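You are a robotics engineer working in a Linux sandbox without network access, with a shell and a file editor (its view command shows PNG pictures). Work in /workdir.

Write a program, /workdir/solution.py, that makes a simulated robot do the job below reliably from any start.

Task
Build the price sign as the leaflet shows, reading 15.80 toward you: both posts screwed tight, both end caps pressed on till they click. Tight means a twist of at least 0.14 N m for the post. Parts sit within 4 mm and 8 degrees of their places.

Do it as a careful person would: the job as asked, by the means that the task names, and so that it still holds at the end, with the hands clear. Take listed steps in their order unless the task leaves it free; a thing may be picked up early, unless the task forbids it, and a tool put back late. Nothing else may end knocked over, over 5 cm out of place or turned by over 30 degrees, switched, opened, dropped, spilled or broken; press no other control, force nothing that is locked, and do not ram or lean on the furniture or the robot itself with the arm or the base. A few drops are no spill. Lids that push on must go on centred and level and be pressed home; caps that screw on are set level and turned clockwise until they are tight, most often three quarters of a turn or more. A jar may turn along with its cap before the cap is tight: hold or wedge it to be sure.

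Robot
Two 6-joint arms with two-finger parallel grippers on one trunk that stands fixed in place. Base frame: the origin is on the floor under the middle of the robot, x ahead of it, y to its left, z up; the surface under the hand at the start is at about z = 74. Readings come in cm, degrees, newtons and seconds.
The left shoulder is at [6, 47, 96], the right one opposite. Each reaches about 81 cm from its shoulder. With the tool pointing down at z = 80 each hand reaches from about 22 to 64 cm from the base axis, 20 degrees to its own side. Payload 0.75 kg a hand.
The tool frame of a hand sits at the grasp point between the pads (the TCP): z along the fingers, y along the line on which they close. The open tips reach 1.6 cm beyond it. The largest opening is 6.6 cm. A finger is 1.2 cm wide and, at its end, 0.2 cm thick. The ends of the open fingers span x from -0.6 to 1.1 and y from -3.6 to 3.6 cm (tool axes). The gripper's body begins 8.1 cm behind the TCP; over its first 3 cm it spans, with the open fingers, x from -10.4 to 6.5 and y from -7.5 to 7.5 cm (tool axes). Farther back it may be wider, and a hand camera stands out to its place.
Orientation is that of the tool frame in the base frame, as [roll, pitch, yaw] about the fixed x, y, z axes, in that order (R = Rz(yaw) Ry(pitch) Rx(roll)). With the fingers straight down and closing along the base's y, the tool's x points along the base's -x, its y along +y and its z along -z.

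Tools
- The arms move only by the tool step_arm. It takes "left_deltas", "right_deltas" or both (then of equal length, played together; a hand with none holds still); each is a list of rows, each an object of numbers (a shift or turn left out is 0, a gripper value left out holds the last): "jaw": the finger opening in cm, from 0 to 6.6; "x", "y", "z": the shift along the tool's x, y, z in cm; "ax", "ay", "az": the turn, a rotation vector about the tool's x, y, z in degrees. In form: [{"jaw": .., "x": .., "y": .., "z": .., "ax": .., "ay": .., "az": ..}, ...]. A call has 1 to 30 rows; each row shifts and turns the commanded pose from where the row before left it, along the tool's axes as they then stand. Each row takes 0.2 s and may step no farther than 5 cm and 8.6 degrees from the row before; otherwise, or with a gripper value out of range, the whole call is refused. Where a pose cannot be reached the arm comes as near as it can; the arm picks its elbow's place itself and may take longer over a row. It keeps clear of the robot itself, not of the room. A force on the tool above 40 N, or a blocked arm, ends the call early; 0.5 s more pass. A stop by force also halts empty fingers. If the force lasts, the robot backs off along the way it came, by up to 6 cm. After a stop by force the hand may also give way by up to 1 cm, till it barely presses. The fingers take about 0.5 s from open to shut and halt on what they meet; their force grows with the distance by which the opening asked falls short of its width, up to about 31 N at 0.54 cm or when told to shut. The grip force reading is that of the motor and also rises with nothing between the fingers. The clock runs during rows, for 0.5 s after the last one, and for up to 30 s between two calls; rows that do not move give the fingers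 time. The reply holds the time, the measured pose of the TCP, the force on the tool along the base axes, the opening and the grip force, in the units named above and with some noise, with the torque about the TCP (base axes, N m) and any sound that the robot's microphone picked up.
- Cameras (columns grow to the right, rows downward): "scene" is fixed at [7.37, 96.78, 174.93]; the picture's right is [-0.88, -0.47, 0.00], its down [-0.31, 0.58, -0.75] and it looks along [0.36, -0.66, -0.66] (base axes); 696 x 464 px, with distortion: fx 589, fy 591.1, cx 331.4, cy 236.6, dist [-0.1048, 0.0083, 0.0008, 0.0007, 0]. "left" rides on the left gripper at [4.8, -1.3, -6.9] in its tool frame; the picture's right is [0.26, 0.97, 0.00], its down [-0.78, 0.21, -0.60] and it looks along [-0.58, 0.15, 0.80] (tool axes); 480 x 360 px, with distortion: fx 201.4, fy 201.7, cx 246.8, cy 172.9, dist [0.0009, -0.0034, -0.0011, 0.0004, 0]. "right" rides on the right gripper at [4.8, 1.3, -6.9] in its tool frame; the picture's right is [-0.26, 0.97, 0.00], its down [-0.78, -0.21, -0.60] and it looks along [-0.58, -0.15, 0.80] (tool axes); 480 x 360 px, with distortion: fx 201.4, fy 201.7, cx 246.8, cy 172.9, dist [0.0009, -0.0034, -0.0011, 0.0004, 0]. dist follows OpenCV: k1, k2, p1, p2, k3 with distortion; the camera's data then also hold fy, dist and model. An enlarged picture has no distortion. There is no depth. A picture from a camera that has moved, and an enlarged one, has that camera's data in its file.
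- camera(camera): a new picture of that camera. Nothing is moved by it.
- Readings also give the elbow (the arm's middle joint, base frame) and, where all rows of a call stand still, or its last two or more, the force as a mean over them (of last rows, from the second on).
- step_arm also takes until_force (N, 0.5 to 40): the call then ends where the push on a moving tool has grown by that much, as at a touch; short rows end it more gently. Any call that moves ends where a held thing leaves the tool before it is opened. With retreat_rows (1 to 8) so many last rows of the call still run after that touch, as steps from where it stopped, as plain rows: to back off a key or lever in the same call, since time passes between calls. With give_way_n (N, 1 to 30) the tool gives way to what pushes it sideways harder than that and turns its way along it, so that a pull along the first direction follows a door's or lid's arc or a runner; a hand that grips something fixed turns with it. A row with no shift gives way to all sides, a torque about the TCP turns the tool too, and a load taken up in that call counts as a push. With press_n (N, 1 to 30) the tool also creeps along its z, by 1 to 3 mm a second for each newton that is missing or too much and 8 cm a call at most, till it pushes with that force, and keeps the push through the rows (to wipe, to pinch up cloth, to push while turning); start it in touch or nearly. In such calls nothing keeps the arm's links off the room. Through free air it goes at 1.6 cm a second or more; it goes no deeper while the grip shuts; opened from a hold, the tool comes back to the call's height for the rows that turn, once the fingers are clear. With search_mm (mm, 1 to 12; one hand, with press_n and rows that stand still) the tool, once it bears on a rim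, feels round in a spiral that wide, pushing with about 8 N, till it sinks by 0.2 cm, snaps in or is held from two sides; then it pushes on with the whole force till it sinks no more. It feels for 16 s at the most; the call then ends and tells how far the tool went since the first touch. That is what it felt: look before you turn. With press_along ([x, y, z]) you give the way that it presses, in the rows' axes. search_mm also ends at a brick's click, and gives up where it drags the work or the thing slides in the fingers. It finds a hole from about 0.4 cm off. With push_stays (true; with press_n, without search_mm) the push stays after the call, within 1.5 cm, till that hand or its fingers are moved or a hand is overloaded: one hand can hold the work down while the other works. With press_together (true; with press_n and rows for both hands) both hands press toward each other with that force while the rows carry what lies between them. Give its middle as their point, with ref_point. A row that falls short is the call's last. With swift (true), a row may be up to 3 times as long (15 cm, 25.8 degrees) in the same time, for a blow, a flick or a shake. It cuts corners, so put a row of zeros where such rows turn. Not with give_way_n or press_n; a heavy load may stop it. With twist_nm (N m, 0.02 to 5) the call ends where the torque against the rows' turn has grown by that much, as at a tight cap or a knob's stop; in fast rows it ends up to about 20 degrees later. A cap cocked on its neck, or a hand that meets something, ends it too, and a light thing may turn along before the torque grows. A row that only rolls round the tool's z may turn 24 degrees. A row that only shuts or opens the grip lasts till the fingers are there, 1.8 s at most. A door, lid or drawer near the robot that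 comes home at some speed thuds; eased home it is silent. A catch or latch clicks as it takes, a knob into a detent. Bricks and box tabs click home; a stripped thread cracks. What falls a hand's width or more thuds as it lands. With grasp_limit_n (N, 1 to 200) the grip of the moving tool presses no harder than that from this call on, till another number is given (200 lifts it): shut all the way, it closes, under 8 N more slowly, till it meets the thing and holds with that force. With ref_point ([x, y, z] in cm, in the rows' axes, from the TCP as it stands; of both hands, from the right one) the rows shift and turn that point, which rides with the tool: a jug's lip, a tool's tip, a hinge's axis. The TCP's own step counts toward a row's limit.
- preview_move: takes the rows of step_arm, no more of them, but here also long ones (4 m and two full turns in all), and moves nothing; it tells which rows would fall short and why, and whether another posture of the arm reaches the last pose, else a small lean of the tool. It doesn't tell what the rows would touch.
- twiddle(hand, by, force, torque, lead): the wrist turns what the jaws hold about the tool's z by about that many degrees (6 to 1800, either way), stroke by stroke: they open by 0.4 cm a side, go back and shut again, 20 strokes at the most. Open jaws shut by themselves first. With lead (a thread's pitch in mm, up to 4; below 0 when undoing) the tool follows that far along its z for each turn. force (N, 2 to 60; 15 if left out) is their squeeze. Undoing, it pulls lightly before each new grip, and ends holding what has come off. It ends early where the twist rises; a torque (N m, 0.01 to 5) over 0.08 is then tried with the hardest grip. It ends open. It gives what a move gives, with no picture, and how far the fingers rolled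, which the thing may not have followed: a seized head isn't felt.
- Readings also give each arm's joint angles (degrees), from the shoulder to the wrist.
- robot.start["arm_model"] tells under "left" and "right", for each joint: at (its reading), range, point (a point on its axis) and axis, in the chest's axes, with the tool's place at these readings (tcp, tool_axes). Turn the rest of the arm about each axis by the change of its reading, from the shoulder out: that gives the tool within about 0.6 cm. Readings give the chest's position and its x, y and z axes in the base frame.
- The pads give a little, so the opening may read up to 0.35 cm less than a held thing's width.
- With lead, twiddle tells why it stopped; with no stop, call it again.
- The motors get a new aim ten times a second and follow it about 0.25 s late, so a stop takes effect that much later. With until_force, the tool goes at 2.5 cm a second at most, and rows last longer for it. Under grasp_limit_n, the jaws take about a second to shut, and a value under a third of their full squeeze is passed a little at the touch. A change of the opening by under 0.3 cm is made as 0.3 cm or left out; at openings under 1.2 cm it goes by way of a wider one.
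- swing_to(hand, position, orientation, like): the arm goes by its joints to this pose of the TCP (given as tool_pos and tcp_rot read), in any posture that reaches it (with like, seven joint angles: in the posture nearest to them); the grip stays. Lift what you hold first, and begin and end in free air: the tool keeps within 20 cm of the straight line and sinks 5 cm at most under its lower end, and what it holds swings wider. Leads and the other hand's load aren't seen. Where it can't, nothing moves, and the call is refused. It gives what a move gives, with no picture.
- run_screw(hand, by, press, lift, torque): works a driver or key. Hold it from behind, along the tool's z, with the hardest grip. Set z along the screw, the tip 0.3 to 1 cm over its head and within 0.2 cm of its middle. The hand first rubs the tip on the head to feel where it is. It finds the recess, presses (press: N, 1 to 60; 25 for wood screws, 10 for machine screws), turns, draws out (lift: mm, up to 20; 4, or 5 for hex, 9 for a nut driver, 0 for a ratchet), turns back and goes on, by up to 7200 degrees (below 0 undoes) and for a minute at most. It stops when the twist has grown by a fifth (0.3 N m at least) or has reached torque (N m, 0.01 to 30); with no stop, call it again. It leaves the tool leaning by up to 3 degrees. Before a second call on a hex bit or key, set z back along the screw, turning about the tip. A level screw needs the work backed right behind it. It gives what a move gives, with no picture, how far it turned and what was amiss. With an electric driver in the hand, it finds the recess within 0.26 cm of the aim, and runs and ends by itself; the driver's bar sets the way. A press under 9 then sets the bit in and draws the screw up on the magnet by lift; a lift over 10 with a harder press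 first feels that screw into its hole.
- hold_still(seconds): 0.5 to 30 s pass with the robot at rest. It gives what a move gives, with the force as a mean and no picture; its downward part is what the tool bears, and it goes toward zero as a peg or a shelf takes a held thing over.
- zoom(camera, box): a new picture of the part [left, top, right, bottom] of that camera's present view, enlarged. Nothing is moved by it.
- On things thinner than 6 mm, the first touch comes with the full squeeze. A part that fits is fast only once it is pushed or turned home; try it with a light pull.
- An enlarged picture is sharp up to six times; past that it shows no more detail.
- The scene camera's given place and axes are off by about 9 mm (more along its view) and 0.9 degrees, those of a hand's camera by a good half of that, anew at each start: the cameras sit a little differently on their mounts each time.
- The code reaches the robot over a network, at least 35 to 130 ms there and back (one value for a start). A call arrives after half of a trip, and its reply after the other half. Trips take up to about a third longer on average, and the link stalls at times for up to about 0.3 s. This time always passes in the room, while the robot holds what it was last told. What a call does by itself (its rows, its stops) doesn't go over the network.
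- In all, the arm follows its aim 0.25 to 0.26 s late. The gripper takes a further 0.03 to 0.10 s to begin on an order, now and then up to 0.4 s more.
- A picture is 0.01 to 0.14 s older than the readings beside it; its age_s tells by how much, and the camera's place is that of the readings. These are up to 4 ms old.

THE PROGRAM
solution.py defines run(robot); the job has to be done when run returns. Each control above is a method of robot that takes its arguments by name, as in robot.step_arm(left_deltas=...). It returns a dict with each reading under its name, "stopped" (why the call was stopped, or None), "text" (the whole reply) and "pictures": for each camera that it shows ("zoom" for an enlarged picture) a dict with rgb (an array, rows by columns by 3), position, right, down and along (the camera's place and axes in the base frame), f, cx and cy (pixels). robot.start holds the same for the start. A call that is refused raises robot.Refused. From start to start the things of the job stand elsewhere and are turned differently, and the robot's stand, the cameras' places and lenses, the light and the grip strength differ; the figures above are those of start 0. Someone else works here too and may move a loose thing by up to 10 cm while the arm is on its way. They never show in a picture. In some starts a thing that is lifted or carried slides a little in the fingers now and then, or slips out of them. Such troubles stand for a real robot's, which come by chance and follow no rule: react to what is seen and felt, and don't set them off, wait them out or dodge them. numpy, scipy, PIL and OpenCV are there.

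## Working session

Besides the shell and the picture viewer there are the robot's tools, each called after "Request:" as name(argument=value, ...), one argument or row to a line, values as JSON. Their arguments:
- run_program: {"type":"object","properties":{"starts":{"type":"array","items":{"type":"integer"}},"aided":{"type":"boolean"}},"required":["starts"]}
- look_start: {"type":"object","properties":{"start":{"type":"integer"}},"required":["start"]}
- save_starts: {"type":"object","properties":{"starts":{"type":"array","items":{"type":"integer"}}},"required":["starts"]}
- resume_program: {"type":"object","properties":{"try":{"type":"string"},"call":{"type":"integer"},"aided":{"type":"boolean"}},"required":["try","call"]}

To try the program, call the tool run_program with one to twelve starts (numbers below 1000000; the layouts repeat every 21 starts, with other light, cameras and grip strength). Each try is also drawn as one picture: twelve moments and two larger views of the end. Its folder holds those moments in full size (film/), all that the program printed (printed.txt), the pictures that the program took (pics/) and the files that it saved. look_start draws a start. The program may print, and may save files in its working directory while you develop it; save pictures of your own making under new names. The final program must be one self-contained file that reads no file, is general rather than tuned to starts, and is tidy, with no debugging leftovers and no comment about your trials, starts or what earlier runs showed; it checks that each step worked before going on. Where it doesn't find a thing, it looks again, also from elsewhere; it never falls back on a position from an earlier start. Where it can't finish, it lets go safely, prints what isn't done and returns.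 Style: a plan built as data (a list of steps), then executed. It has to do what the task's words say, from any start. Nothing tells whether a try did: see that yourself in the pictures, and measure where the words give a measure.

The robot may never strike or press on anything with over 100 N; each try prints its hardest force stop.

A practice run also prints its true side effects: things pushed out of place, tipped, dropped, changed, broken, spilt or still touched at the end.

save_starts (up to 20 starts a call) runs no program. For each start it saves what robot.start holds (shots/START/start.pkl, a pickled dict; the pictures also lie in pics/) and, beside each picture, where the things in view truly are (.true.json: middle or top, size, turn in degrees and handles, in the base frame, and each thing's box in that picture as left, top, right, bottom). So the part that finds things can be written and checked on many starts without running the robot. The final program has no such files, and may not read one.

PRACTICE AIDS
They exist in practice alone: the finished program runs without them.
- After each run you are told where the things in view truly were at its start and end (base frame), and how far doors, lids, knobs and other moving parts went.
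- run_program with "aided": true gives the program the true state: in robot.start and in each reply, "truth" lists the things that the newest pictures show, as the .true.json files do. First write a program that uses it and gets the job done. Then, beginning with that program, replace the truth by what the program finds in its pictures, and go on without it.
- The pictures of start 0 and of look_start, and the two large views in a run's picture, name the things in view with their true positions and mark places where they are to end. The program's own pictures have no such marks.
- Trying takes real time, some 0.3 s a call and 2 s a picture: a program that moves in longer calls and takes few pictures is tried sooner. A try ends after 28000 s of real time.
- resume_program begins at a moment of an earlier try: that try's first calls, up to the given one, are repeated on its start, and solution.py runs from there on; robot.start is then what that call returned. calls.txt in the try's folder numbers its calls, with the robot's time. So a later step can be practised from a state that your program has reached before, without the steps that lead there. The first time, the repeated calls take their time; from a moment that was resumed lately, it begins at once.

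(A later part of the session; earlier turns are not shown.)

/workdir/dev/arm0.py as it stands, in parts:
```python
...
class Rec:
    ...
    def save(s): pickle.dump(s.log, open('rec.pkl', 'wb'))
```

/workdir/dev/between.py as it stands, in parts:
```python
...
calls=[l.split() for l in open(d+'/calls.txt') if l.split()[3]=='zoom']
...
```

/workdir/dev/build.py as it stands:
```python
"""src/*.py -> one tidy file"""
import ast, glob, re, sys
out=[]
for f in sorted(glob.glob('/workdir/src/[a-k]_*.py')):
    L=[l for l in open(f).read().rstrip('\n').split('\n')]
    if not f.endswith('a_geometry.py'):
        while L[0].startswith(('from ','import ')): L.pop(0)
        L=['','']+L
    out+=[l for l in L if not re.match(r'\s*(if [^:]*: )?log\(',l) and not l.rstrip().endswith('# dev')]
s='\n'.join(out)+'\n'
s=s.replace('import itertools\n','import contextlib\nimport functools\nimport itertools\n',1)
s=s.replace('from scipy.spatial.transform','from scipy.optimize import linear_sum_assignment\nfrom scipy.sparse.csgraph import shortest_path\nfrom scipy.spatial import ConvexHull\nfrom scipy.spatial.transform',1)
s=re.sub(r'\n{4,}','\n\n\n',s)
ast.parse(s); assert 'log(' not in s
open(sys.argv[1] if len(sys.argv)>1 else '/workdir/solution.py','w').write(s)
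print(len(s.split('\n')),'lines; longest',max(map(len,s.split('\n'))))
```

View /tmp/m.png

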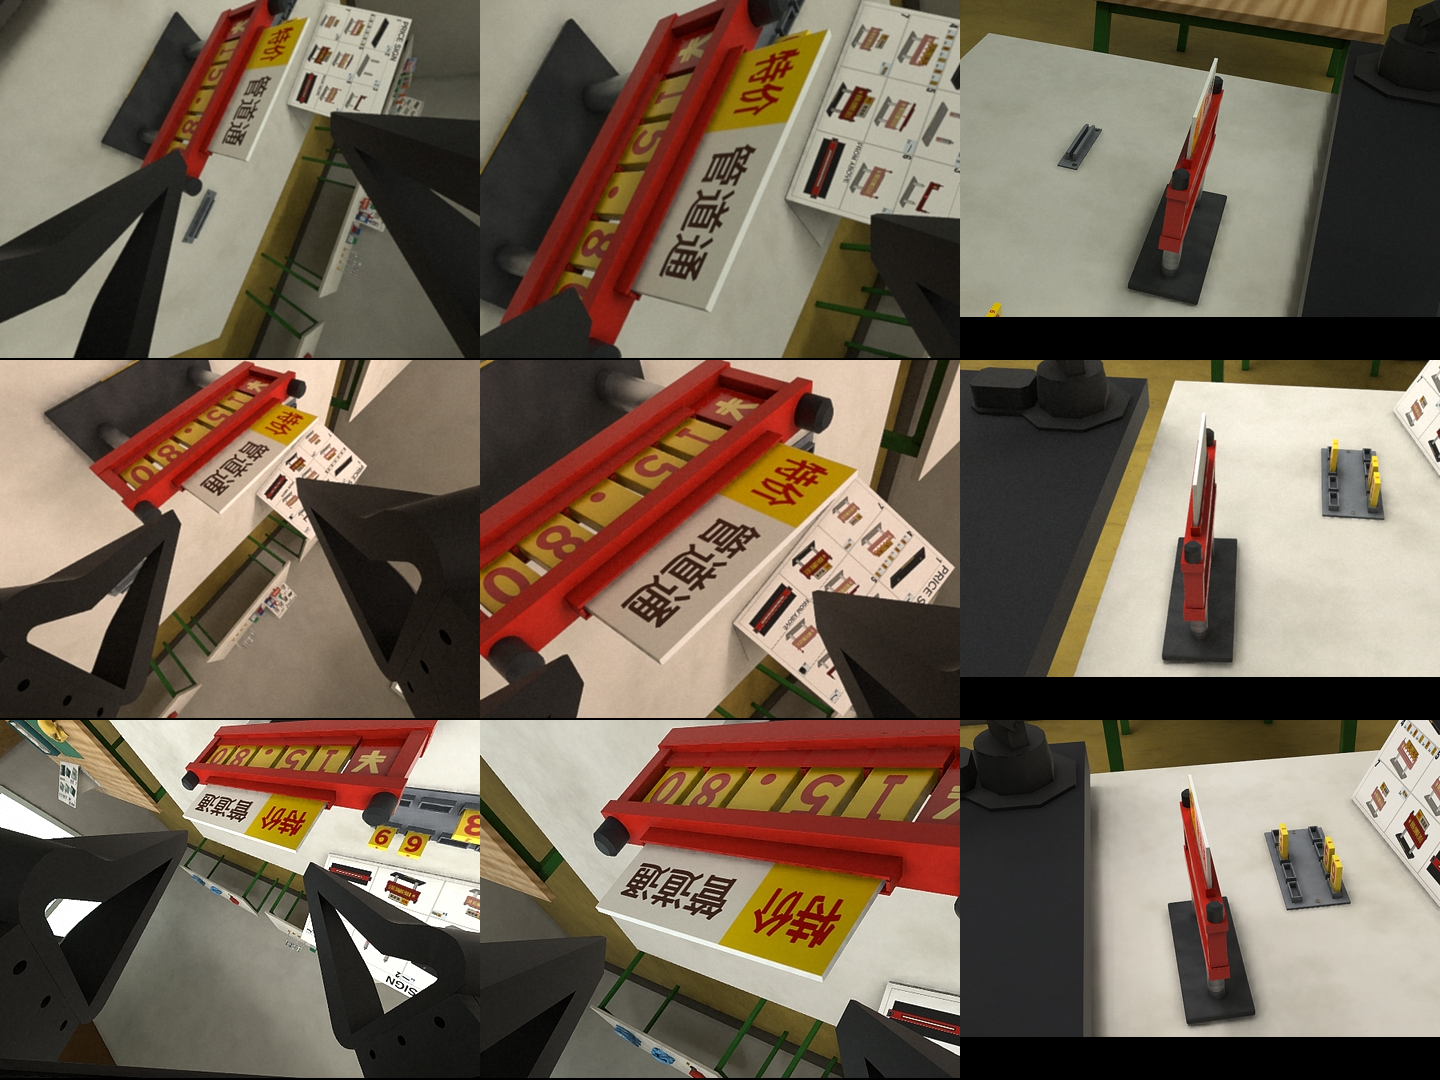

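```bash
cd /workdir; python3 dev/build.py && cp solution.py dev/built_v12.py && cp -r src src_bak12 && python3 -m pyflakes solution.py 2>&1 | head; diff dev/built_v11.py solution.py
```

```text
2436 lines; longest 141
python3.13: No module named pyflakes
816a817,821
>     @property
>     def slipped(self):
>         """Whether the fingers have closed past the part that they are believed to hold."""
>         return self.held is not None and self.jaw < self.grip_width - 0.3
> 
1174a1180,1183
>         if arm.held is not None:
>             arm.step([{}])  # for a fresh reading of the grip
>         if arm.slipped:
>             raise Trouble(f'the {arm.held.name} has slipped from the fingers')
1869,1870c1878,1879
<         if arm.jaw < arm.grip_width - 0.3:
<             raise Lost(part)
---
>         if arm.slipped:
>             raise Trouble(f'the {part.name} has slipped from the fingers')
1998,2000c2007,2010
<                 if arm.jaw < arm.grip_width - 0.3:
<                     self.lose(arm.held)
<             if self.clearance(arm, arm.q, arm.jaw, self.load_of(arm))[0] < 1:
---
>             if arm.slipped:
>                 self.lose(arm.held)
>                 self.withdraw(arm, arm.grip_width + GAP)
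>             elif self.clearance(arm, arm.q, arm.jaw, self.load_of(arm))[0] < 1:
```

Request:
run_program(
  starts=[1035,1036,1037,1038,1039,1040,1041,1042,1043,1044,1045,1046],
)

```text
start 1035: the program ran to its end; ended at 1635 s after 1321 calls; force stops 3, the hardest at 40 N; side effects: none; picture: runs/081_start1035/film.png
truly, at the start (base frame, cm): sign frame middle [36.2, -11.3, 79.5], turned -63.0 degrees; figure one tile middle [56.5, 31.9, 77.6], turned -90.0 degrees; figure five tile middle [63.5, 42.7, 77.6], turned -90.0 degrees; point tile middle [56.5, 37.3, 77.6], turned -90.0 degrees; figure eight tile middle [56.5, 48.1, 77.6], turned -90.0 degrees; figure zero tile middle [63.5, 48.1, 77.6], turned -90.0 degrees; top rail middle [54.5, -20.3, 75.4], turned -73.0 degrees; offer card middle [69.0, -20.0, 78.1], turned -90.0 degrees; post middle [41.7, 24.6, 75.2], turned -158.0 degrees; post middle [53.9, 6.7, 75.2], turned 122.0 degrees; end cap middle [49.6, 21.3, 75.1], turned -98.0 degrees; end cap middle [42.2, 9.3, 75.1], turned -180.0 degrees; sign base middle [65.0, 10.0, 75.2], turned -90.0 degrees
truly, at the end (base frame, cm): sign frame middle [35.5, 3.0, 89.0], turned -94.0 degrees; figure one tile middle [35.9, 9.5, 88.7], turned -94.0 degrees; figure five tile middle [35.6, 5.2, 88.7], turned -94.0 degrees; point tile middle [35.3, 0.9, 88.7], turned -94.0 degrees; figure eight tile middle [35.1, -3.4, 88.7], turned -94.0 degrees; figure zero tile middle [34.7, -7.7, 88.7], turned -94.0 degrees; top rail middle [35.4, 3.0, 93.3], turned -94.0 degrees; offer card middle [35.4, 2.9, 97.1], turned -94.0 degrees; post middle [36.1, 12.0, 80.2], turned -123.0 degrees; post middle [34.9, -6.0, 80.2],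 turned 12.0 degrees; end cap middle [36.3, 16.6, 94.4], turned 176.0 degrees; end cap middle [34.6, -10.5, 94.4], turned -62.0 degrees
The sign is built.

start 1036: the program ran to its end; ended at 1400 s after 1180 calls; force stops 0; side effects: none; picture: runs/081_start1036/film.png
truly, at the start (base frame, cm): sign frame middle [35.1, -20.7, 79.5], turned 130.0 degrees; figure one tile middle [51.5, 31.9, 77.6], turned -90.0 degrees; figure five tile middle [58.5, 42.7, 77.6], turned -90.0 degrees; point tile middle [51.5, 37.3, 77.6], turned -90.0 degrees; figure eight tile middle [51.5, 48.1, 77.6], turned -90.0 degrees; figure zero tile middle [58.5, 48.1, 77.6], turned -90.0 degrees; top rail middle [56.9, -25.5, 75.4], turned -84.0 degrees; offer card middle [64.0, -20.0, 78.1], turned -90.0 degrees; post middle [37.0, 34.6, 75.2], turned 116.0 degrees; post middle [47.5, -1.2, 75.2], turned -25.0 degrees; end cap middle [71.4, 23.7, 75.1], turned -52.0 degrees; end cap middle [47.1, 14.2, 75.1], turned 52.0 degrees; sign base middle [60.0, 10.0, 75.2], turned -90.0 degrees; figure nine tile middle [58.5, 31.9, 77.6], turned -90.0 degrees; figure three tile middle [51.5, 42.7, 77.6], turned -90.0 degrees; figure six tile middle [58.5, 37.3, 77.6], turned -90.0 degrees
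truly, at the end (base frame, cm): sign frame middle [35.2, 3.7, 89.0], turned -87.0 degrees; figure five tile middle [35.1, 5.8, 88.7], turned -86.0 degrees; point tile middle [35.3, 1.6, 88.7], turned -86.0 degrees; figure zero tile middle [35.8, -7.1, 88.7], turned -87.0 degrees; top rail middle [35.2, 3.7, 93.3], turned -86.0 degrees; offer card middle [35.3, 3.7, 97.1], turned -86.0 degrees; post middle [34.7, 12.7, 80.2], turned 77.0 degrees; post middle [35.7, -5.3, 80.2], turned 128.0 degrees; end cap middle [34.4, 17.3, 94.4], turned -177.0 degrees; end cap middle [36.0, -9.9, 94.4], turned 48.0 degrees
The sign is built.

start 1037: the program ran to its end; ended at 1349 s after 1117 calls; force stops 0; side effects: none; picture: runs/081_start1037/film.png
truly, at the start (base frame, cm): sign frame middle [54.6, -23.3, 79.5], turned -84.0 degrees; figure one tile middle [56.5, 31.9, 77.6], turned -90.0 degrees; figure five tile middle [63.5, 42.7, 77.6], turned -90.0 degrees; point tile middle [56.5, 37.3, 77.6], turned -90.0 degrees; figure eight tile middle [56.5, 48.1, 77.6], turned -90.0 degrees; figure zero tile middle [63.5, 48.1, 77.6], turned -90.0 degrees; top rail middle [62.6, -25.1, 75.4], turned -92.0 degrees; offer card middle [69.0, -20.0, 78.1], turned -90.0 degrees; post middle [47.2, 38.6, 75.2], turned -149.0 degrees; post middle [44.4, -11.3, 75.2], turned 47.0 degrees; end cap middle [50.2, 14.2, 75.1], turned 15.0 degrees; end cap middle [56.6, 4.3, 75.1], turned -163.0 degrees; figure three tile middle [56.5, 42.7, 77.6], turned -90.0 degrees
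truly, at the end (base frame, cm): sign frame middle [37.5, 5.7, 89.0], turned -88.0 degrees; figure five tile middle [37.5, 7.8, 88.7], turned -88.0 degrees; top rail middle [37.5, 5.6, 93.3], turned -88.0 degrees; offer card middle [37.4, 5.6, 97.1], turned -88.0 degrees; post middle [37.3, 14.6, 80.2], turned -150.0 degrees; end cap middle [37.1, 19.3, 94.4], turned 116.0 degrees; end cap middle [37.9, -7.9, 94.4], turned 97.0 degrees
Trying to press the right cap on: the right arm finds no free way
Trying to press the right cap on: the right arm finds no free way
Trying to press the right cap on: the right arm finds no free way
The sign is built.

start 1038: the program ran to its end; ended at 1326 s after 1060 calls; force stops 0; side effects: none; picture: runs/081_start1038/film.png
truly, at the start (base frame, cm): sign frame middle [49.5, -26.6, 79.5], turned 89.0 degrees; figure one tile middle [46.5, 31.9, 77.6], turned -90.0 degrees; figure five tile middle [53.5, 42.7, 77.6], turned -90.0 degrees; point tile middle [46.5, 37.3, 77.6], turned -90.0 degrees; figure eight tile middle [46.5, 48.1, 77.6], turned -90.0 degrees; figure zero tile middle [53.5, 48.1, 77.6], turned -90.0 degrees; top rail middle [31.5, -25.5, 75.4], turned -75.0 degrees; offer card middle [59.0, -20.0, 78.1], turned -90.0 degrees; post middle [42.6, 23.3, 75.2], turned -178.0 degrees; post middle [38.2, 15.6, 75.2], turned 10.0 degrees; end cap middle [39.3, 36.9, 75.1], turned -96.0 degrees; end cap middle [45.7, 3.5, 75.1], turned -113.0 degrees; sign base middle [55.0, 10.0, 75.2], turned -90.0 degrees; figure nine tile middle [53.5, 31.9, 77.6], turned -90.0 degrees; figure six tile middle [53.5, 37.3, 77.6], turned -90.0 degrees; figure three tile middle [46.5, 42.7, 77.6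], turned -90.0 degrees
truly, at the end (base frame, cm): sign frame middle [36.0, 3.7, 89.0], turned -87.0 degrees; figure eight tile middle [36.4, -2.7, 88.7], turned -87.0 degrees; top rail middle [35.9, 3.7, 93.3], turned -87.0 degrees; offer card middle [35.9, 3.7, 97.1], turned -87.0 degrees; post middle [35.6, 12.7, 80.2], turned 153.0 degrees; post middle [36.5, -5.2, 80.2], turned 129.0 degrees; end cap middle [35.3, 17.3, 94.4], turned -169.0 degrees; end cap middle [36.7, -9.8, 94.4], turned 137.0 degrees
The sign is built.

start 1039: the program ran to its end; ended at 1380 s after 1209 calls; force stops 0; side effects: none; picture: runs/081_start1039/film.png
truly, at the start (base frame, cm): sign frame middle [50.5, -24.9, 79.5], turned -88.0 degrees; figure one tile middle [51.5, 26.9, 77.6], turned -90.0 degrees; figure five tile middle [58.5, 37.7, 77.6], turned -90.0 degrees; point tile middle [51.5, 32.3, 77.6], turned -90.0 degrees; figure eight tile middle [51.5, 43.1, 77.6], turned -90.0 degrees; figure zero tile middle [58.5, 43.1, 77.6], turned -90.0 degrees; top rail middle [58.1, -25.3, 75.4], turned 100.0 degrees; offer card middle [64.0, -25.0, 78.1], turned -90.0 degrees; post middle [32.4, 17.3, 75.2], turned 114.0 degrees; post middle [38.1, -9.6, 75.2], turned 55.0 degrees; end cap middle [44.2, 8.7, 75.1], turned 26.0 degrees; end cap middle [47.3, -5.0, 75.1], turned 51.0 degrees; figure nine tile middle [58.5, 26.9, 77.6], turned -90.0 degrees; figure three tile middle [51.5, 37.7, 77.6], turned -90.0 degrees; sign base middle [60.0, 5.0, 75.2], turned -90.0 degrees; figure six tile middle [58.5, 32.3, 77.6], turned -90.0 degrees
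truly, at the end (base frame, cm): sign frame middle [35.5, 3.8, 89.0], turned -88.0 degrees; figure one tile middle [35.3, 10.2, 88.7], turned -88.0 degrees; figure five tile middle [35.4, 5.9, 88.7], turned -88.0 degrees; point tile middle [35.6, 1.7, 88.7], turned -88.0 degrees; figure eight tile middle [35.7, -2.6, 88.7], turned -88.0 degrees; figure zero tile middle [35.9, -6.9, 88.7], turned -88.0 degrees; top rail middle [35.4, 3.8, 93.3], turned -88.0 degrees; offer card middle [35.5, 3.8, 97.1], turned -88.0 degrees; post middle [35.2, 12.8, 80.2], turned -88.0 degrees; post middle [35.8, -5.2, 80.2], turned -28.0 degrees; end cap middle [35.0, 17.4, 94.4], turned 121.0 degrees; end cap middle [36.0, -9.8, 94.4], turned 133.0 degrees; figure three tile middle [51.5, 37.7, 77.6], turned -90.0 degrees; figure six tile middle [58.5, 32.3, 77.6], turned -90.0 degrees
The sign is built.

start 1040: the program ran to its end; ended at 1413 s after 1183 calls; force stops 1, the hardest at 40 N; side effects: none; picture: runs/081_start1040/film.png
truly, at the start (base frame, cm): sign frame middle [56.6, -16.2, 79.5], turned -90.0 degrees; figure one tile middle [56.5, 31.9, 77.6], turned -90.0 degrees; figure five tile middle [63.5, 42.7, 77.6], turned -90.0 degrees; point tile middle [56.5, 37.3, 77.6], turned -90.0 degrees; figure eight tile middle [56.5, 48.1, 77.6], turned -90.0 degrees; figure zero tile middle [63.5, 48.1, 77.6], turned -90.0 degrees; top rail middle [61.3, -25.1, 75.4], turned -89.0 degrees; offer card middle [69.0, -20.0, 78.1], turned -90.0 degrees; post middle [68.6, 32.2, 75.2], turned 82.0 degrees; post middle [38.0, -17.1, 75.2], turned -71.0 degrees; end cap middle [47.6, 24.2, 75.1], turned -43.0 degrees; end cap middle [44.5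, 2.5, 75.1], turned -168.0 degrees; figure nine tile middle [63.5, 31.9, 77.6], turned -90.0 degrees; sign base middle [65.0, 10.0, 75.2], turned -90.0 degrees; figure three tile middle [56.5, 42.7, 77.6], turned -90.0 degrees; figure six tile middle [63.5, 37.3, 77.6], turned -90.0 degrees
truly, at the end (base frame, cm): sign frame middle [35.4, 3.4, 89.0], turned -91.0 degrees; figure one tile middle [35.5, 9.9, 88.7], turned -91.0 degrees; figure five tile middle [35.4, 5.6, 88.7], turned -91.0 degrees; point tile middle [35.4, 1.3, 88.7], turned -91.0 degrees; figure eight tile middle [35.3, -3.0, 88.7], turned -91.0 degrees; figure zero tile middle [35.2, -7.3, 88.7], turned -91.0 degrees; top rail middle [35.4, 3.4, 93.3], turned -91.0 degrees; offer card middle [35.4, 3.3, 97.1], turned -91.0 degrees; post middle [35.5, 12.5, 80.2], turned 170.0 degrees; post middle [35.3, -5.5, 80.2], turned 164.0 degrees; end cap middle [35.6, 17.0, 94.4], turned 130.0 degrees; end cap middle [35.1, -10.2, 94.4], turned -31.0 degrees
The sign is built.

start 1041: the program ran to its end; ended at 1348 s after 1101 calls; force stops 1, the hardest at 40 N; side effects: none; picture: runs/081_start1041/film.png
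truly, at the start (base frame, cm): sign frame middle [52.3, -22.7, 79.5], turned -90.0 degrees; figure one tile middle [56.5, 31.9, 77.6], turned -90.0 degrees; figure five tile middle [63.5, 42.7, 77.6], turned -90.0 degrees; point tile middle [56.5, 37.3, 77.6], turned -90.0 degrees; figure eight tile middle [56.5, 48.1, 77.6], turned -90.0 degrees; figure zero tile middle [63.5, 48.1, 77.6], turned -90.0 degrees; top rail middle [60.9, -20.8, 75.4], turned -76.0 degrees; offer card middle [69.0, -20.0, 78.1], turned -90.0 degrees; post middle [55.5, 11.1, 75.2], turned -113.0 degrees; post middle [41.0, -1.1, 75.2], turned -127.0 degrees; end cap middle [38.9, 34.3, 75.1], turned -50.0 degrees; end cap middle [47.3, -21.9, 75.1], turned -80.0 degrees; sign base middle [65.0, 10.0, 75.2], turned -90.0 degrees; figure nine tile middle [63.5, 31.9, 77.6], turned -90.0 degrees; figure three tile middle [56.5, 42.7, 77.6], turned -90.0 degrees
truly, at the end (base frame, cm): sign frame middle [35.0, 3.1, 89.0], turned -91.0 degrees; figure one tile middle [35.1, 9.5, 88.7], turned -91.0 degrees; figure five tile middle [35.0, 5.2, 88.7], turned -91.0 degrees; point tile middle [35.0, 1.0, 88.7], turned -91.0 degrees; figure eight tile middle [34.9, -3.3, 88.7], turned -91.0 degrees; figure zero tile middle [34.9, -7.6, 88.7], turned -90.0 degrees; top rail middle [35.0, 3.2, 93.3], turned -91.0 degrees; offer card middle [35.1, 3.2, 97.1], turned -91.0 degrees; post middle [35.1, 12.1, 80.2], turned -60.0 degrees; post middle [34.9, -5.9, 80.2], turned -166.0 degrees; end cap middle [35.1, 16.7, 94.4], turned 60.0 degrees; end cap middle [34.9, -10.5, 94.4], turned -11.0 degrees
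The sign is built.

start 1042: the program ran to its end; ended at 1296 s after 1044 calls; force stops 0; side effects: none; picture: runs/081_start1042/film.png
truly, at the start (base frame, cm): sign frame middle [34.2, -18.3, 79.5], turned 90.0 degrees; figure one tile middle [46.5, 31.9, 77.6], turned -90.0 degrees; figure five tile middle [53.5, 42.7, 77.6], turned -90.0 degrees; point tile middle [46.5, 37.3, 77.6], turned -90.0 degrees; figure eight tile middle [46.5, 48.1, 77.6], turned -90.0 degrees; figure zero tile middle [53.5, 48.1, 77.6], turned -90.0 degrees; top rail middle [52.5, -23.7, 75.4], turned -93.0 degrees; offer card middle [59.0, -20.0, 78.1], turned -90.0 degrees; post middle [39.0, 15.7, 75.2], turned 173.0 degrees; post middle [43.4, -7.2, 75.2], turned 138.0 degrees; end cap middle [40.2, 31.5, 75.1], turned -167.0 degrees; end cap middle [32.0, 9.3, 75.1], turned -67.0 degrees; sign base middle [55.0, 10.0, 75.2], turned -90.0 degrees; figure nine tile middle [53.5, 31.9, 77.6], turned -90.0 degrees; figure six tile middle [53.5, 37.3, 77.6], turned -90.0 degrees; figure three tile middle [46.5, 42.7, 77.6], turned -90.0 degrees
truly, at the end (base frame, cm): sign frame middle [35.7, 4.0, 89.0], turned -86.0 degrees; figure one tile middle [35.3, 10.4, 88.7], turned -86.0 degrees; figure eight tile middle [36.2, -2.5, 88.7], turned -86.0 degrees; top rail middle [35.7, 4.0, 93.3], turned -86.0 degrees; offer card middle [35.8, 4.1, 97.1], turned -86.0 degrees; post middle [35.1, 12.9, 80.2], turned 139.0 degrees; post middle [36.3, -5.0, 80.2], turned -53.0 degrees; end cap middle [34.8, 17.5, 94.4], turned 99.0 degrees; end cap middle [36.7, -9.6, 94.4], turned -4.0 degrees
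The sign is built.

start 1043: the program ran to its end; ended at 1487 s after 1215 calls; force stops 6, the hardest at 40 N; side effects: none; picture: runs/081_start1043/film.png
truly, at the start (base frame, cm): sign frame middle [50.2, -22.9, 79.5], turned 94.0 degrees; figure one tile middle [56.5, 31.9, 77.6], turned -90.0 degrees; figure five tile middle [63.5, 42.7, 77.6], turned -90.0 degrees; point tile middle [56.5, 37.3, 77.6], turned -90.0 degrees; figure eight tile middle [56.5, 48.1, 77.6], turned -90.0 degrees; figure zero tile middle [63.5, 48.1, 77.6], turned -90.0 degrees; top rail middle [61.1, -22.7, 75.4], turned -88.0 degrees; offer card middle [69.0, -20.0, 78.1], turned -90.0 degrees; post middle [38.4, 42.7, 75.2], turned 50.0 degrees; post middle [48.5, 3.0, 75.2], turned 63.0 degrees; end cap middle [47.8, 17.0, 75.1], turned 159.0 degrees; end cap middle [55.8, 18.0, 75.1], turned 27.0 degrees; sign base middle [65.0, 10.0, 75.2], turned -90.0 degrees; figure nine tile middle [63.5, 31.9, 77.6], turned -90.0 degrees
truly, at the end (base frame, cm): sign frame middle [35.6, 3.4, 89.0], turned -86.0 degrees; figure one tile middle [35.0, 9.8, 88.7], turned -85.0 degrees; figure five tile middle [35.4, 5.6, 88.7], turned -85.0 degrees; point tile middle [35.8, 1.3, 88.7], turned -85.0 degrees; figure eight tile middle [36.1, -3.0, 88.7], turned -85.0 degrees; figure zero tile middle [36.5, -7.3, 88.7], turned -86.0 degrees; top rail middle [35.5, 3.4, 93.3], turned -85.0 degrees; offer card middle [35.6, 3.4, 97.1], turned -86.0 degrees; post middle [34.9, 12.4, 80.2], turned 110.0 degrees; post middle [36.3, -5.6, 80.2], turned 169.0 degrees; end cap middle [36.6, -10.1, 94.4], turned 163.0 degrees; end cap middle [34.5, 17.0, 94.4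], turned 157.0 degrees
The sign is built.

start 1044: the program ran to its end; ended at 1468 s after 1126 calls; force stops 0; side effects: none; picture: runs/081_start1044/film.png
truly, at the start (base frame, cm): sign frame middle [38.1, -23.9, 79.5], turned -103.0 degrees; figure one tile middle [46.5, 31.9, 77.6], turned -90.0 degrees; point tile middle [46.5, 37.3, 77.6], turned -90.0 degrees; figure eight tile middle [46.5, 48.1, 77.6], turned -90.0 degrees; figure zero tile middle [53.5, 48.1, 77.6], turned -90.0 degrees; top rail middle [46.8, -20.6, 75.4], turned -92.0 degrees; offer card middle [59.0, -20.0, 78.1], turned -90.0 degrees; post middle [69.8, 12.6, 75.2], turned 42.0 degrees; post middle [35.1, 5.6, 75.2], turned 10.0 degrees; end cap middle [40.4, 18.8, 75.1], turned 157.0 degrees; end cap middle [36.7, 10.9, 75.1], turned -16.0 degrees; figure nine tile middle [53.5, 31.9, 77.6], turned -90.0 degrees; figure six tile middle [53.5, 37.3, 77.6], turned -90.0 degrees; figure three tile middle [46.5, 42.7, 77.6], turned -90.0 degrees; sign base middle [55.0, 10.0, 75.2], turned -90.0 degrees
truly, at the end (base frame, cm): sign frame middle [35.7, 3.3, 89.0], turned -86.0 degrees; figure one tile middle [35.3, 9.6, 88.7], turned -86.0 degrees; figure five tile middle [35.5, 5.4, 88.7], turned -86.0 degrees; point tile middle [35.9, 1.1, 88.7], turned -86.0 degrees; figure eight tile middle [36.1, -3.2, 88.7], turned -86.0 degrees; figure zero tile middle [36.4, -7.5, 88.7], turned -86.0 degrees; top rail middle [35.7, 3.3, 93.3], turned -86.0 degrees; offer card middle [35.7, 3.3, 97.1], turned -86.0 degrees; post middle [35.1, 12.3, 80.2], turned -105.0 degrees; post middle [36.3, -5.7, 80.2], turned 154.0 degrees; end cap middle [34.8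, 16.8, 94.4], turned -108.0 degrees; end cap middle [36.6, -10.3, 94.4], turned -31.0 degrees; figure three tile middle [46.5, 42.7, 77.6], turned -90.0 degrees; figure six tile middle [53.5, 37.3, 77.6], turned -90.0 degrees
The sign is built.

start 1045: the program ran to its end; ended at 1322 s after 1025 calls; force stops 1, the hardest at 40 N; side effects: none; picture: runs/081_start1045/film.png
truly, at the start (base frame, cm): sign frame middle [34.9, -25.9, 79.5], turned 159.0 degrees; figure one tile middle [51.5, 16.9, 77.6], turned -90.0 degrees; figure five tile middle [58.5, 27.7, 77.6], turned -90.0 degrees; point tile middle [51.5, 22.3, 77.6], turned -90.0 degrees; figure eight tile middle [51.5, 33.1, 77.6], turned -90.0 degrees; figure zero tile middle [58.5, 33.1, 77.6], turned -90.0 degrees; top rail middle [57.8, -43.0, 75.4], turned 87.0 degrees; offer card middle [64.0, -35.0, 78.1], turned -90.0 degrees; post middle [59.1, 11.6, 75.2], turned 176.0 degrees; post middle [42.3, -1.0, 75.2], turned -120.0 degrees; end cap middle [69.9, 12.5, 75.1], turned 81.0 degrees; end cap middle [46.7, -15.2, 75.1], turned -7.0 degrees; figure nine tile middle [58.5, 16.9, 77.6], turned -90.0 degrees; figure three tile middle [51.5, 27.7, 77.6], turned -90.0 degrees; figure six tile middle [58.5, 22.3, 77.6], turned -90.0 degrees; sign base middle [60.0, -5.0, 75.2], turned -90.0 degrees
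truly, at the end (base frame, cm): sign frame middle [37.0, 3.8, 89.0], turned -88.0 degrees; figure one tile middle [36.9, 10.2, 88.7], turned -88.0 degrees; figure five tile middle [37.0, 6.0, 88.7], turned -88.0 degrees; point tile middle [37.1, 1.7, 88.7], turned -88.0 degrees; figure eight tile middle [37.2, -2.6, 88.7], turned -88.0 degrees; figure zero tile middle [37.3, -6.9, 88.7], turned -88.0 degrees; top rail middle [37.1, 3.9, 93.3], turned 92.0 degrees; offer card middle [37.1, 4.0, 97.1], turned -88.0 degrees; post middle [36.7, 12.8, 80.2], turned 105.0 degrees; post middle [37.3, -5.2, 80.2], turned -74.0 degrees; end cap middle [36.7, 17.4, 94.4], turned -67.0 degrees; end cap middle [37.4, -9.8, 94.4], turned 16.0 degrees
The sign is built.

start 1046: the program ran to its end; ended at 1435 s after 1199 calls; force stops 0; side effects: none; picture: runs/081_start1046/film.png
truly, at the start (base frame, cm): sign frame middle [42.1, -25.5, 79.5], turned -64.0 degrees; figure one tile middle [51.5, 26.9, 77.6], turned -90.0 degrees; figure five tile middle [58.5, 37.7, 77.6], turned -90.0 degrees; point tile middle [51.5, 32.3, 77.6], turned -90.0 degrees; figure eight tile middle [51.5, 43.1, 77.6], turned -90.0 degrees; figure zero tile middle [58.5, 43.1, 77.6], turned -90.0 degrees; top rail middle [57.0, -34.2, 75.4], turned -97.0 degrees; offer card middle [64.0, -25.0, 78.1], turned -90.0 degrees; post middle [65.2, 39.3, 75.3], turned -60.0 degrees; post middle [39.6, 0.5, 75.2], turned 37.0 degrees; end cap middle [44.3, 22.4, 75.1], turned 56.0 degrees; end cap middle [48.8, -8.7, 75.1], turned 60.0 degrees; figure nine tile middle [58.5, 26.9, 77.6], turned -90.0 degrees; figure three tile middle [51.5, 37.7, 77.6], turned -90.0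 degrees; sign base middle [60.0, 5.0, 75.2], turned -90.0 degrees; figure six tile middle [58.5, 32.3, 77.6], turned -90.0 degrees
truly, at the end (base frame, cm): sign frame middle [36.2, 3.9, 89.0], turned -89.0 degrees; figure one tile middle [36.1, 10.3, 88.7], turned -89.0 degrees; figure five tile middle [36.2, 6.0, 88.7], turned -89.0 degrees; point tile middle [36.2, 1.7, 88.7], turned -89.0 degrees; figure eight tile middle [36.3, -2.5, 88.7], turned -90.0 degrees; figure zero tile middle [36.3, -6.8, 88.7], turned -89.0 degrees; top rail middle [36.2, 4.0, 93.3], turned -89.0 degrees; offer card middle [36.2, 4.0, 97.1], turned -89.0 degrees; post middle [36.1, 12.8, 80.2], turned -98.0 degrees; post middle [36.3, -5.2, 80.2], turned 14.0 degrees; end cap middle [36.0, 17.5, 94.4], turned 131.0 degrees; end cap middle [36.3, -9.7, 94.4], turned 74.0 degrees
Trying to draw the base within reach: the base is not where it was
The sign is built.
```

```bash
cd /workdir; python3 - <<'E'
from PIL import Image, ImageDraw
import glob,re,json,os
W=Image.new('RGB',(4*480,2*360))
for i,s in enumerate((1036,1037,1038,1042)):
    fs=sorted(glob.glob(f'runs/081_start{s}/pics/*.png'),key=lambda f:int(os.path.basename(f).split('_')[0]))
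    print(s,[os.path.basename(f) for f in fs[-5:]])
    for j,f in enumerate(fs[-3:-1]):
        im=Image.open(f).convert('RGB'); im.thumbnail((480,360)); ImageDraw.Draw(im).text((4,4),str(s),fill=(0,255,255)); W.paste(im,(i*480,j*360))
W.save('/tmp/m.png')
E
head -5 runs/081_start1043/calls.txt | cut -c1-250; for s in 1035 1040 1041 1043 1045; do echo == $s; grep -n -i "stop" runs/081_start$s/calls.txt | cut -c1-220 | head -8; done
```

```text
1036 ['1228_zoom.png', '1231_zoom.png', '1234_zoom.png', '1235_zoom.png', '1238_zoom.png']
1037 ['1162_zoom.png', '1165_zoom.png', '1170_zoom.png', '1171_zoom.png', '1174_zoom.png']
1038 ['1108_zoom.png', '1112_zoom.png', '1115_zoom.png', '1116_zoom.png', '1119_zoom.png']
1042 ['1091_zoom.png', '1094_zoom.png', '1097_zoom.png', '1098_zoom.png', '1102_zoom.png']
1 0.9 s swing_to
2 1.7 s swing_to
3 1.8 s preview_move
4 7.8 s step_arm
5 7.8 s preview_move
== 1035
== 1040
== 1041
== 1043
== 1045
```

View /tmp/m.png

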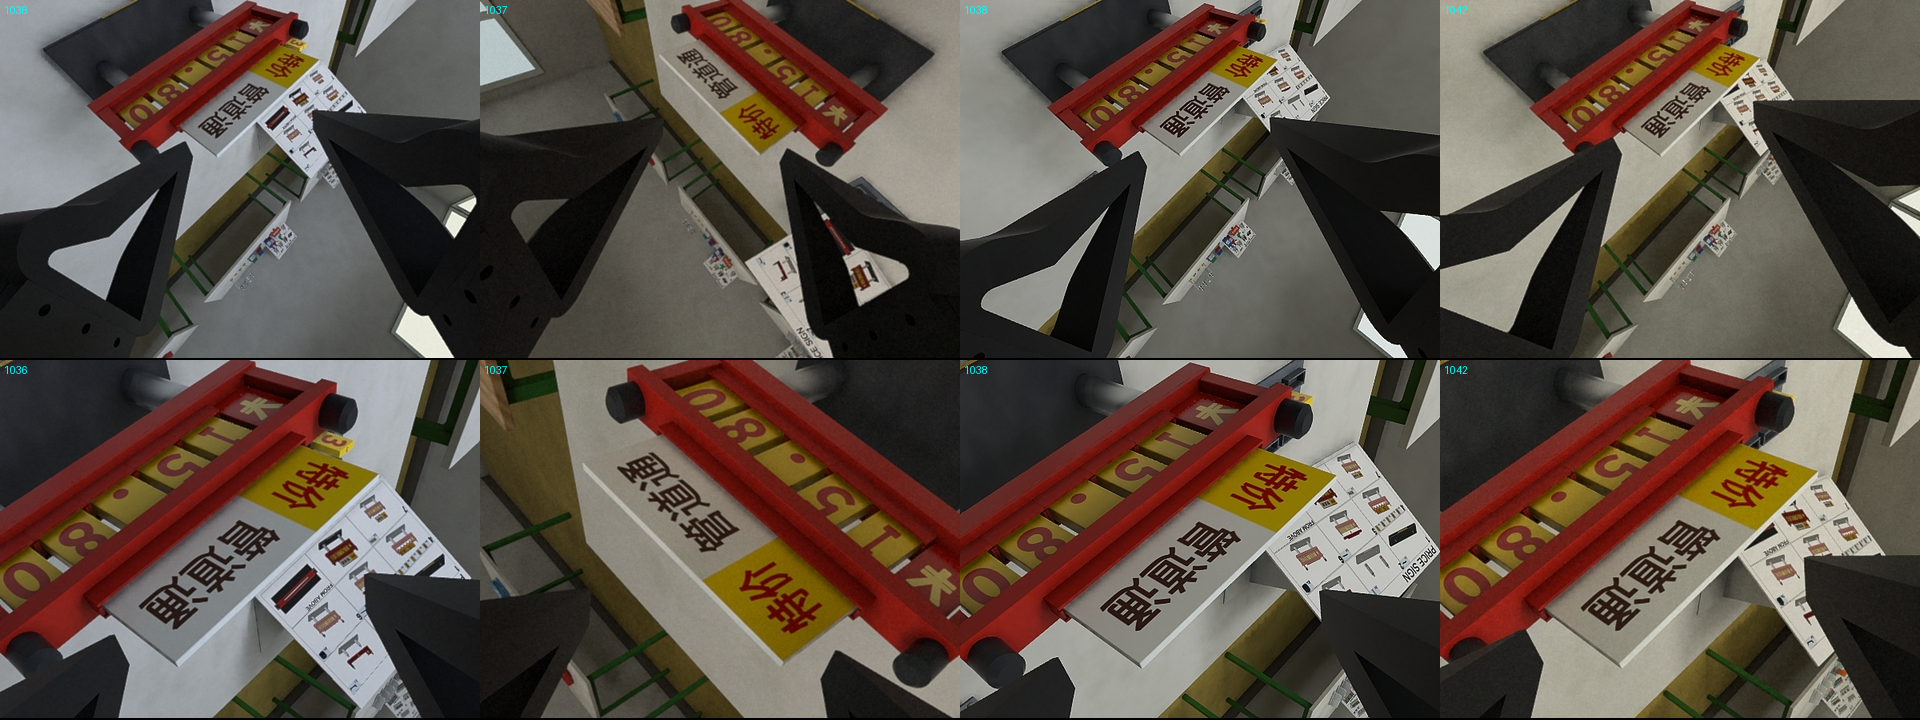

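```bash
cd /workdir; python3 - <<'E'
import re
for s in (1035,1040,1041,1043,1045,1036):
    L=[l.split() for l in open(f'runs/081_start{s}/calls.txt')]
    print(s,'calls',len(L),'end',L[-1][1])
    seq=''.join({'swing_to':'W','step_arm':'s','preview_move':'p','zoom':'z','camera':'c'}.get(l[3],'?') for l in L)
    print('  WW at',[(L[m.start()][0],L[m.start()][1]) for m in re.finditer('WW',seq)])
    print('  tail',seq[-130:])
E
cat dev/between.py | head -30; cat runs/081_start1037/printed.txt
```

```text
1035 calls 1321 end 1635.1
  WW at [('1', '0.9'), ('253', '390.0'), ('288', '432.4'), ('302', '447.6'), ('320', '469.2'), ('361', '525.8'), ('385', '558.3')]
  tail ssssssWspspszszsssssszspszszzzszsssssssssWzsszsszssssssssssssWspszszsssssssssssssssssszspszszpszzpszzsszssssssssssssWzsszpspszzpsz
1040 calls 1183 end 1413.4
  WW at [('1', '0.9')]
  tail ssssssWspszszssssssssssssssssssssWssssssssssszspszszpszzpszzsszsssssssssssssssssssssWzszpszzpszzsszssssssssssssWzsszpspszzpszpszps
1041 calls 1101 end 1348.3
  WW at [('1', '0.9')]
  tail ssssssszspszszzzszsssssssssssWzsszsszssssssssssssssssssWspszszsssssssssssssssWssssszspszszpszzpszzsszssssssssssssWzsszpszzpszpszps
1043 calls 1215 end 1486.8
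  WW at [('1', '0.9'), ('275', '420.2'), ('292', '440.2'), ('308', '457.6'), ('328', '484.8')]
  tail sssssssWspszszsssssssssWsssssssssssssssWsWsWsWsWssssssssszspszszpszzpszzsszsssssssssssWzszpszzpszzsszsssssssssssssssssWzsszpszzpsz
1045 calls 1025 end 1321.6
  WW at [('1', '0.9'), ('234', '388.4')]
  tail sWzsszsszssssssssssssssssssssWspspszszssszspszszzzszssssssWzsszsszsssssssssssWspszszssssszspszszpszzpszzsszsssssssssssWzsszpszzpsz
1036 calls 1180 end 1399.7
  WW at [('1', '0.9'), ('269', '409.3')]
  tail zszzzszssssssssWzsszsszsssssssWspspspszszssszspspszszzzszsssssWzsszsszssssssssssssWspszszsssszspszszpszzpszzsszsssssssWzsszpszzpsz
"""python3 dev/between.py RUN t0 t1 [cols scale]: the program's pictures between two robot times"""
import sys,glob,os,numpy as np,cv2
from PIL import Image
d=glob.glob('/workdir/runs/%s*'%sys.argv[1])[0]; t0,t1=map(float,sys.argv[2:4]); cols=int(sys.argv[4]) if len(sys.argv)>4 else 4; k=float(sys.argv[5]) if len(sys.argv)>5 else 0.75
calls=[l.split() for l in open(d+'/calls.txt') if l.split()[3]=='zoom']
pics=sorted(glob.glob(d+'/pics/*_zoom.png'),key=lambda f:int(os.path.basename(f).split('_')[0]))
assert len(calls)==len(pics),(len(calls),len(pics))
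ims=[]
for c,f in zip(calls,pics):
    if t0<=float(c[1])<=t1:
        im=np.array(Image.open(f).convert('RGB')); im=cv2.resize(im,(int(480*k),int(360*k)),interpolation=cv2.INTER_AREA); cv2.putText(im,'%s %ss'%(c[0],c[1]),(3,14),0,0.45,(0,255,0),1); ims.append(im)
h,w=ims[0].shape[:2]; rows=-(-len(ims)//cols); W=np.zeros((h*rows,w*cols,3),np.uint8)
for j,i in enumerate(ims): W[j//cols*h:j//cols*h+h,j%cols*w:j%cols*w+w]=i
if os.path.exists('/tmp/m.png'): os.remove('/tmp/m.png')
Image.fromarray(W).save('/tmp/m.png')
Trying to press the right cap on: the right arm finds no free way
Trying to press the right cap on: the right arm finds no free way
Trying to press the right cap on: the right arm finds no free way
The sign is built.
```

```bash
cd /workdir; awk '{print $1,$2,$4}' runs/081_start1037/calls.txt | tail -175 | awk '{printf "%s:%s:%s ",$1,int($2),substr($3,1,2)}'; echo; sed -n 1,60p src/g_cell.py
```

```text
943:1163:st 944:1163:zo 945:1164:st 946:1165:st 947:1166:st 948:1167:st 949:1167:st 950:1168:st 951:1169:sw 952:1169:zo 953:1170:st 954:1172:st 955:1172:zo 956:1174:st 957:1175:st 958:1175:zo 959:1177:st 960:1177:st 961:1178:st 962:1179:st 963:1180:st 964:1181:st 965:1181:st 966:1182:sw 967:1184:st 968:1185:pr 969:1190:st 970:1192:sw 971:1193:sw 972:1195:sw 973:1196:sw 974:1198:sw 975:1199:sw 976:1200:pr 977:1205:st 978:1205:zo 979:1207:st 980:1207:zo 981:1208:st 982:1209:st 983:1210:st 984:1212:st 985:1212:zo 986:1213:st 987:1213:pr 988:1218:st 989:1218:zo 990:1220:st 991:1220:zo 992:1220:zo 993:1221:zo 994:1222:st 995:1222:zo 996:1223:st 997:1224:st 998:1224:st 999:1225:st 1000:1226:st 1001:1227:st 1002:1228:st 1003:1229:st 1004:1229:st 1005:1230:sw 1006:1230:zo 1007:1231:st 1008:1233:st 1009:1233:zo 1010:1235:st 1011:1237:st 1012:1237:zo 1013:1238:st 1014:1239:st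 1015:1239:st 1016:1240:st 1017:1241:st 1018:1242:st 1019:1243:st 1020:1243:st 1021:1244:st 1022:1245:st 1023:1246:st 1024:1247:st 1025:1247:st 1026:1248:st 1027:1249:st 1028:1250:sw 1029:1252:st 1030:1252:pr 1031:1255:st 1032:1255:zo 1033:1257:st 1034:1257:zo 1035:1258:st 1036:1259:st 1037:1261:st 1038:1261:st 1039:1263:st 1040:1264:st 1041:1264:st 1042:1265:st 1043:1266:st 1044:1267:st 1045:1268:st 1046:1269:st 1047:1270:st 1048:1271:st 1049:1272:st 1050:1272:st 1051:1273:zo 1052:1273:st 1053:1274:pr 1054:1278:st 1055:1278:zo 1056:1280:st 1057:1280:zo 1058:1280:pr 1059:1285:st 1060:1286:zo 1061:1286:zo 1062:1287:pr 1063:1292:st 1064:1292:zo 1065:1293:zo 1066:1294:st 1067:1295:st 1068:1295:zo 1069:1296:st 1070:1297:st 1071:1297:st 1072:1298:st 1073:1299:st 1074:1300:st 1075:1301:st 1076:1301:st 1077:1302:st 1078:1303:st 1079:1304:sw 1080:1304:zo 1081:1305:st 1082:1306:zo 1083:1306:pr 1084:1311:st 1085:1311:zo 1086:1311:zo 1087:1313:pr 1088:1318:st 1089:1318:zo 1090:1318:zo 1091:1319:st 1092:1320:st 1093:1320:zo 1094:1321:st 1095:1322:st 1096:1323:st 1097:1324:st 1098:1325:st 1099:1325:st 1100:1326:st 1101:1327:st 1102:1328:st 1103:1329:st 1104:1329:sw 1105:1329:zo 1106:1331:st 1107:1332:st 1108:1333:zo 1109:1333:pr 1110:1338:st 1111:1339:pr 1112:1343:st 1113:1343:zo 1114:1344:zo 1115:1344:pr 1116:1349:st 1117:1349:zo 
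from f_arm import *
from scipy.sparse.csgraph import shortest_path
# ---------------------------------------------------------------- the workplace: looking and finding a way

ON_TABLE = np.array([1, 1, 0, 0, 0, 1])
FOLDED = np.array([(waist, -45.0, 140, 0, 70, 0) for waist in range(-90, 46, 15)])
SWAY = np.array([1, 1, 0.8, 0.4, 0.4, 0.25])  # how far each joint carries the hand, against the first
SIGHT = unit((0, -0.42, 1))  # a direction in which a hand's camera sees past the fingers


def agreement(marks):
    """The mean of the bodies' marks, in which large bodies count more."""
    sizes = [body.shape.span for body in marks]
    return np.dot(list(marks.values()), sizes) / (sum(sizes) + 1e-9)


def out_of_sight(chain, eye):
    """The folded posture in which an arm hides least of the table from an eye, and the one that best shows the rest."""
    upper, fore, wrist, tool = (T[:, :3, 3] for T in chain.frames(FOLDED))
    P = np.concatenate([np.linspace(a, b, 6) for a, b in ((upper, fore), (fore, wrist), (wrist, tool))])
    table = np.stack(np.meshgrid(np.arange(27, 72, 3), np.arange(-33, 46, 3), TABLE), -1).reshape(-1, 3)
    shade = np.exp(-(np.linalg.norm(np.cross((P - eye)[:, :, None], unit(table - eye)), axis=3).min(0) / 9) ** 2)
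    swing = np.abs(FOLDED[:, 0] + 30) / 5000
    best = np.argmin(shade.mean(1) + swing + (FOLDED[:, 0] > 0))
    return FOLDED[[best, np.argmin(shade @ shade[best] + 10 * (FOLDED[:, 0] != FOLDED[best, 0]))]]


def shortest_way(stops, free):
    """The indices of the postures on the shortest way from the first to the second along which all is free."""
    spans = np.linalg.norm((stops[:, None] - stops) * SWAY, axis=2)
    lengths, checked = spans + 5, set()
    while (before := shortest_path(lengths, indices=0, return_predecessors=True)[1])[1] >= 0:
        way = [1]
        while way[0]:
            way.insert(0, before[way[0]])
        legs = set(zip(way, way[1:])) - checked
        if not legs:
            return way
        checked |= legs
        for a, b in legs:
            if not free(np.linspace(stops[a], stops[b], int(spans[a, b] / 1.2) + 3)):
                lengths[a, b] = lengths[b, a] = 0
    return None


class TableMap:
    """A plan of the table in squares of half a cm, with each square's distance from the table's edge."""

    def __init__(self):
        self.points = np.stack(np.meshgrid(np.arange(10, 110, 0.5), np.arange(-80, 80, 0.5), TABLE, indexing='ij'), -1)[:, :, 0]
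        self.from_edge = np.zeros(self.points.shape[:2], np.float32)

    def squares(self, P):
        return ((P[..., :2] - self.points[0, 0, :2]) * 2).round().astype(np.int32).clip(0, np.subtract(self.from_edge.shape, 1))

    def at(self, values, P):
        return values[tuple(np.moveaxis(self.squares(P), -1, 0))]

    def note(self, view):
        """Adds what a view shows of the bare table to its outline."""
```

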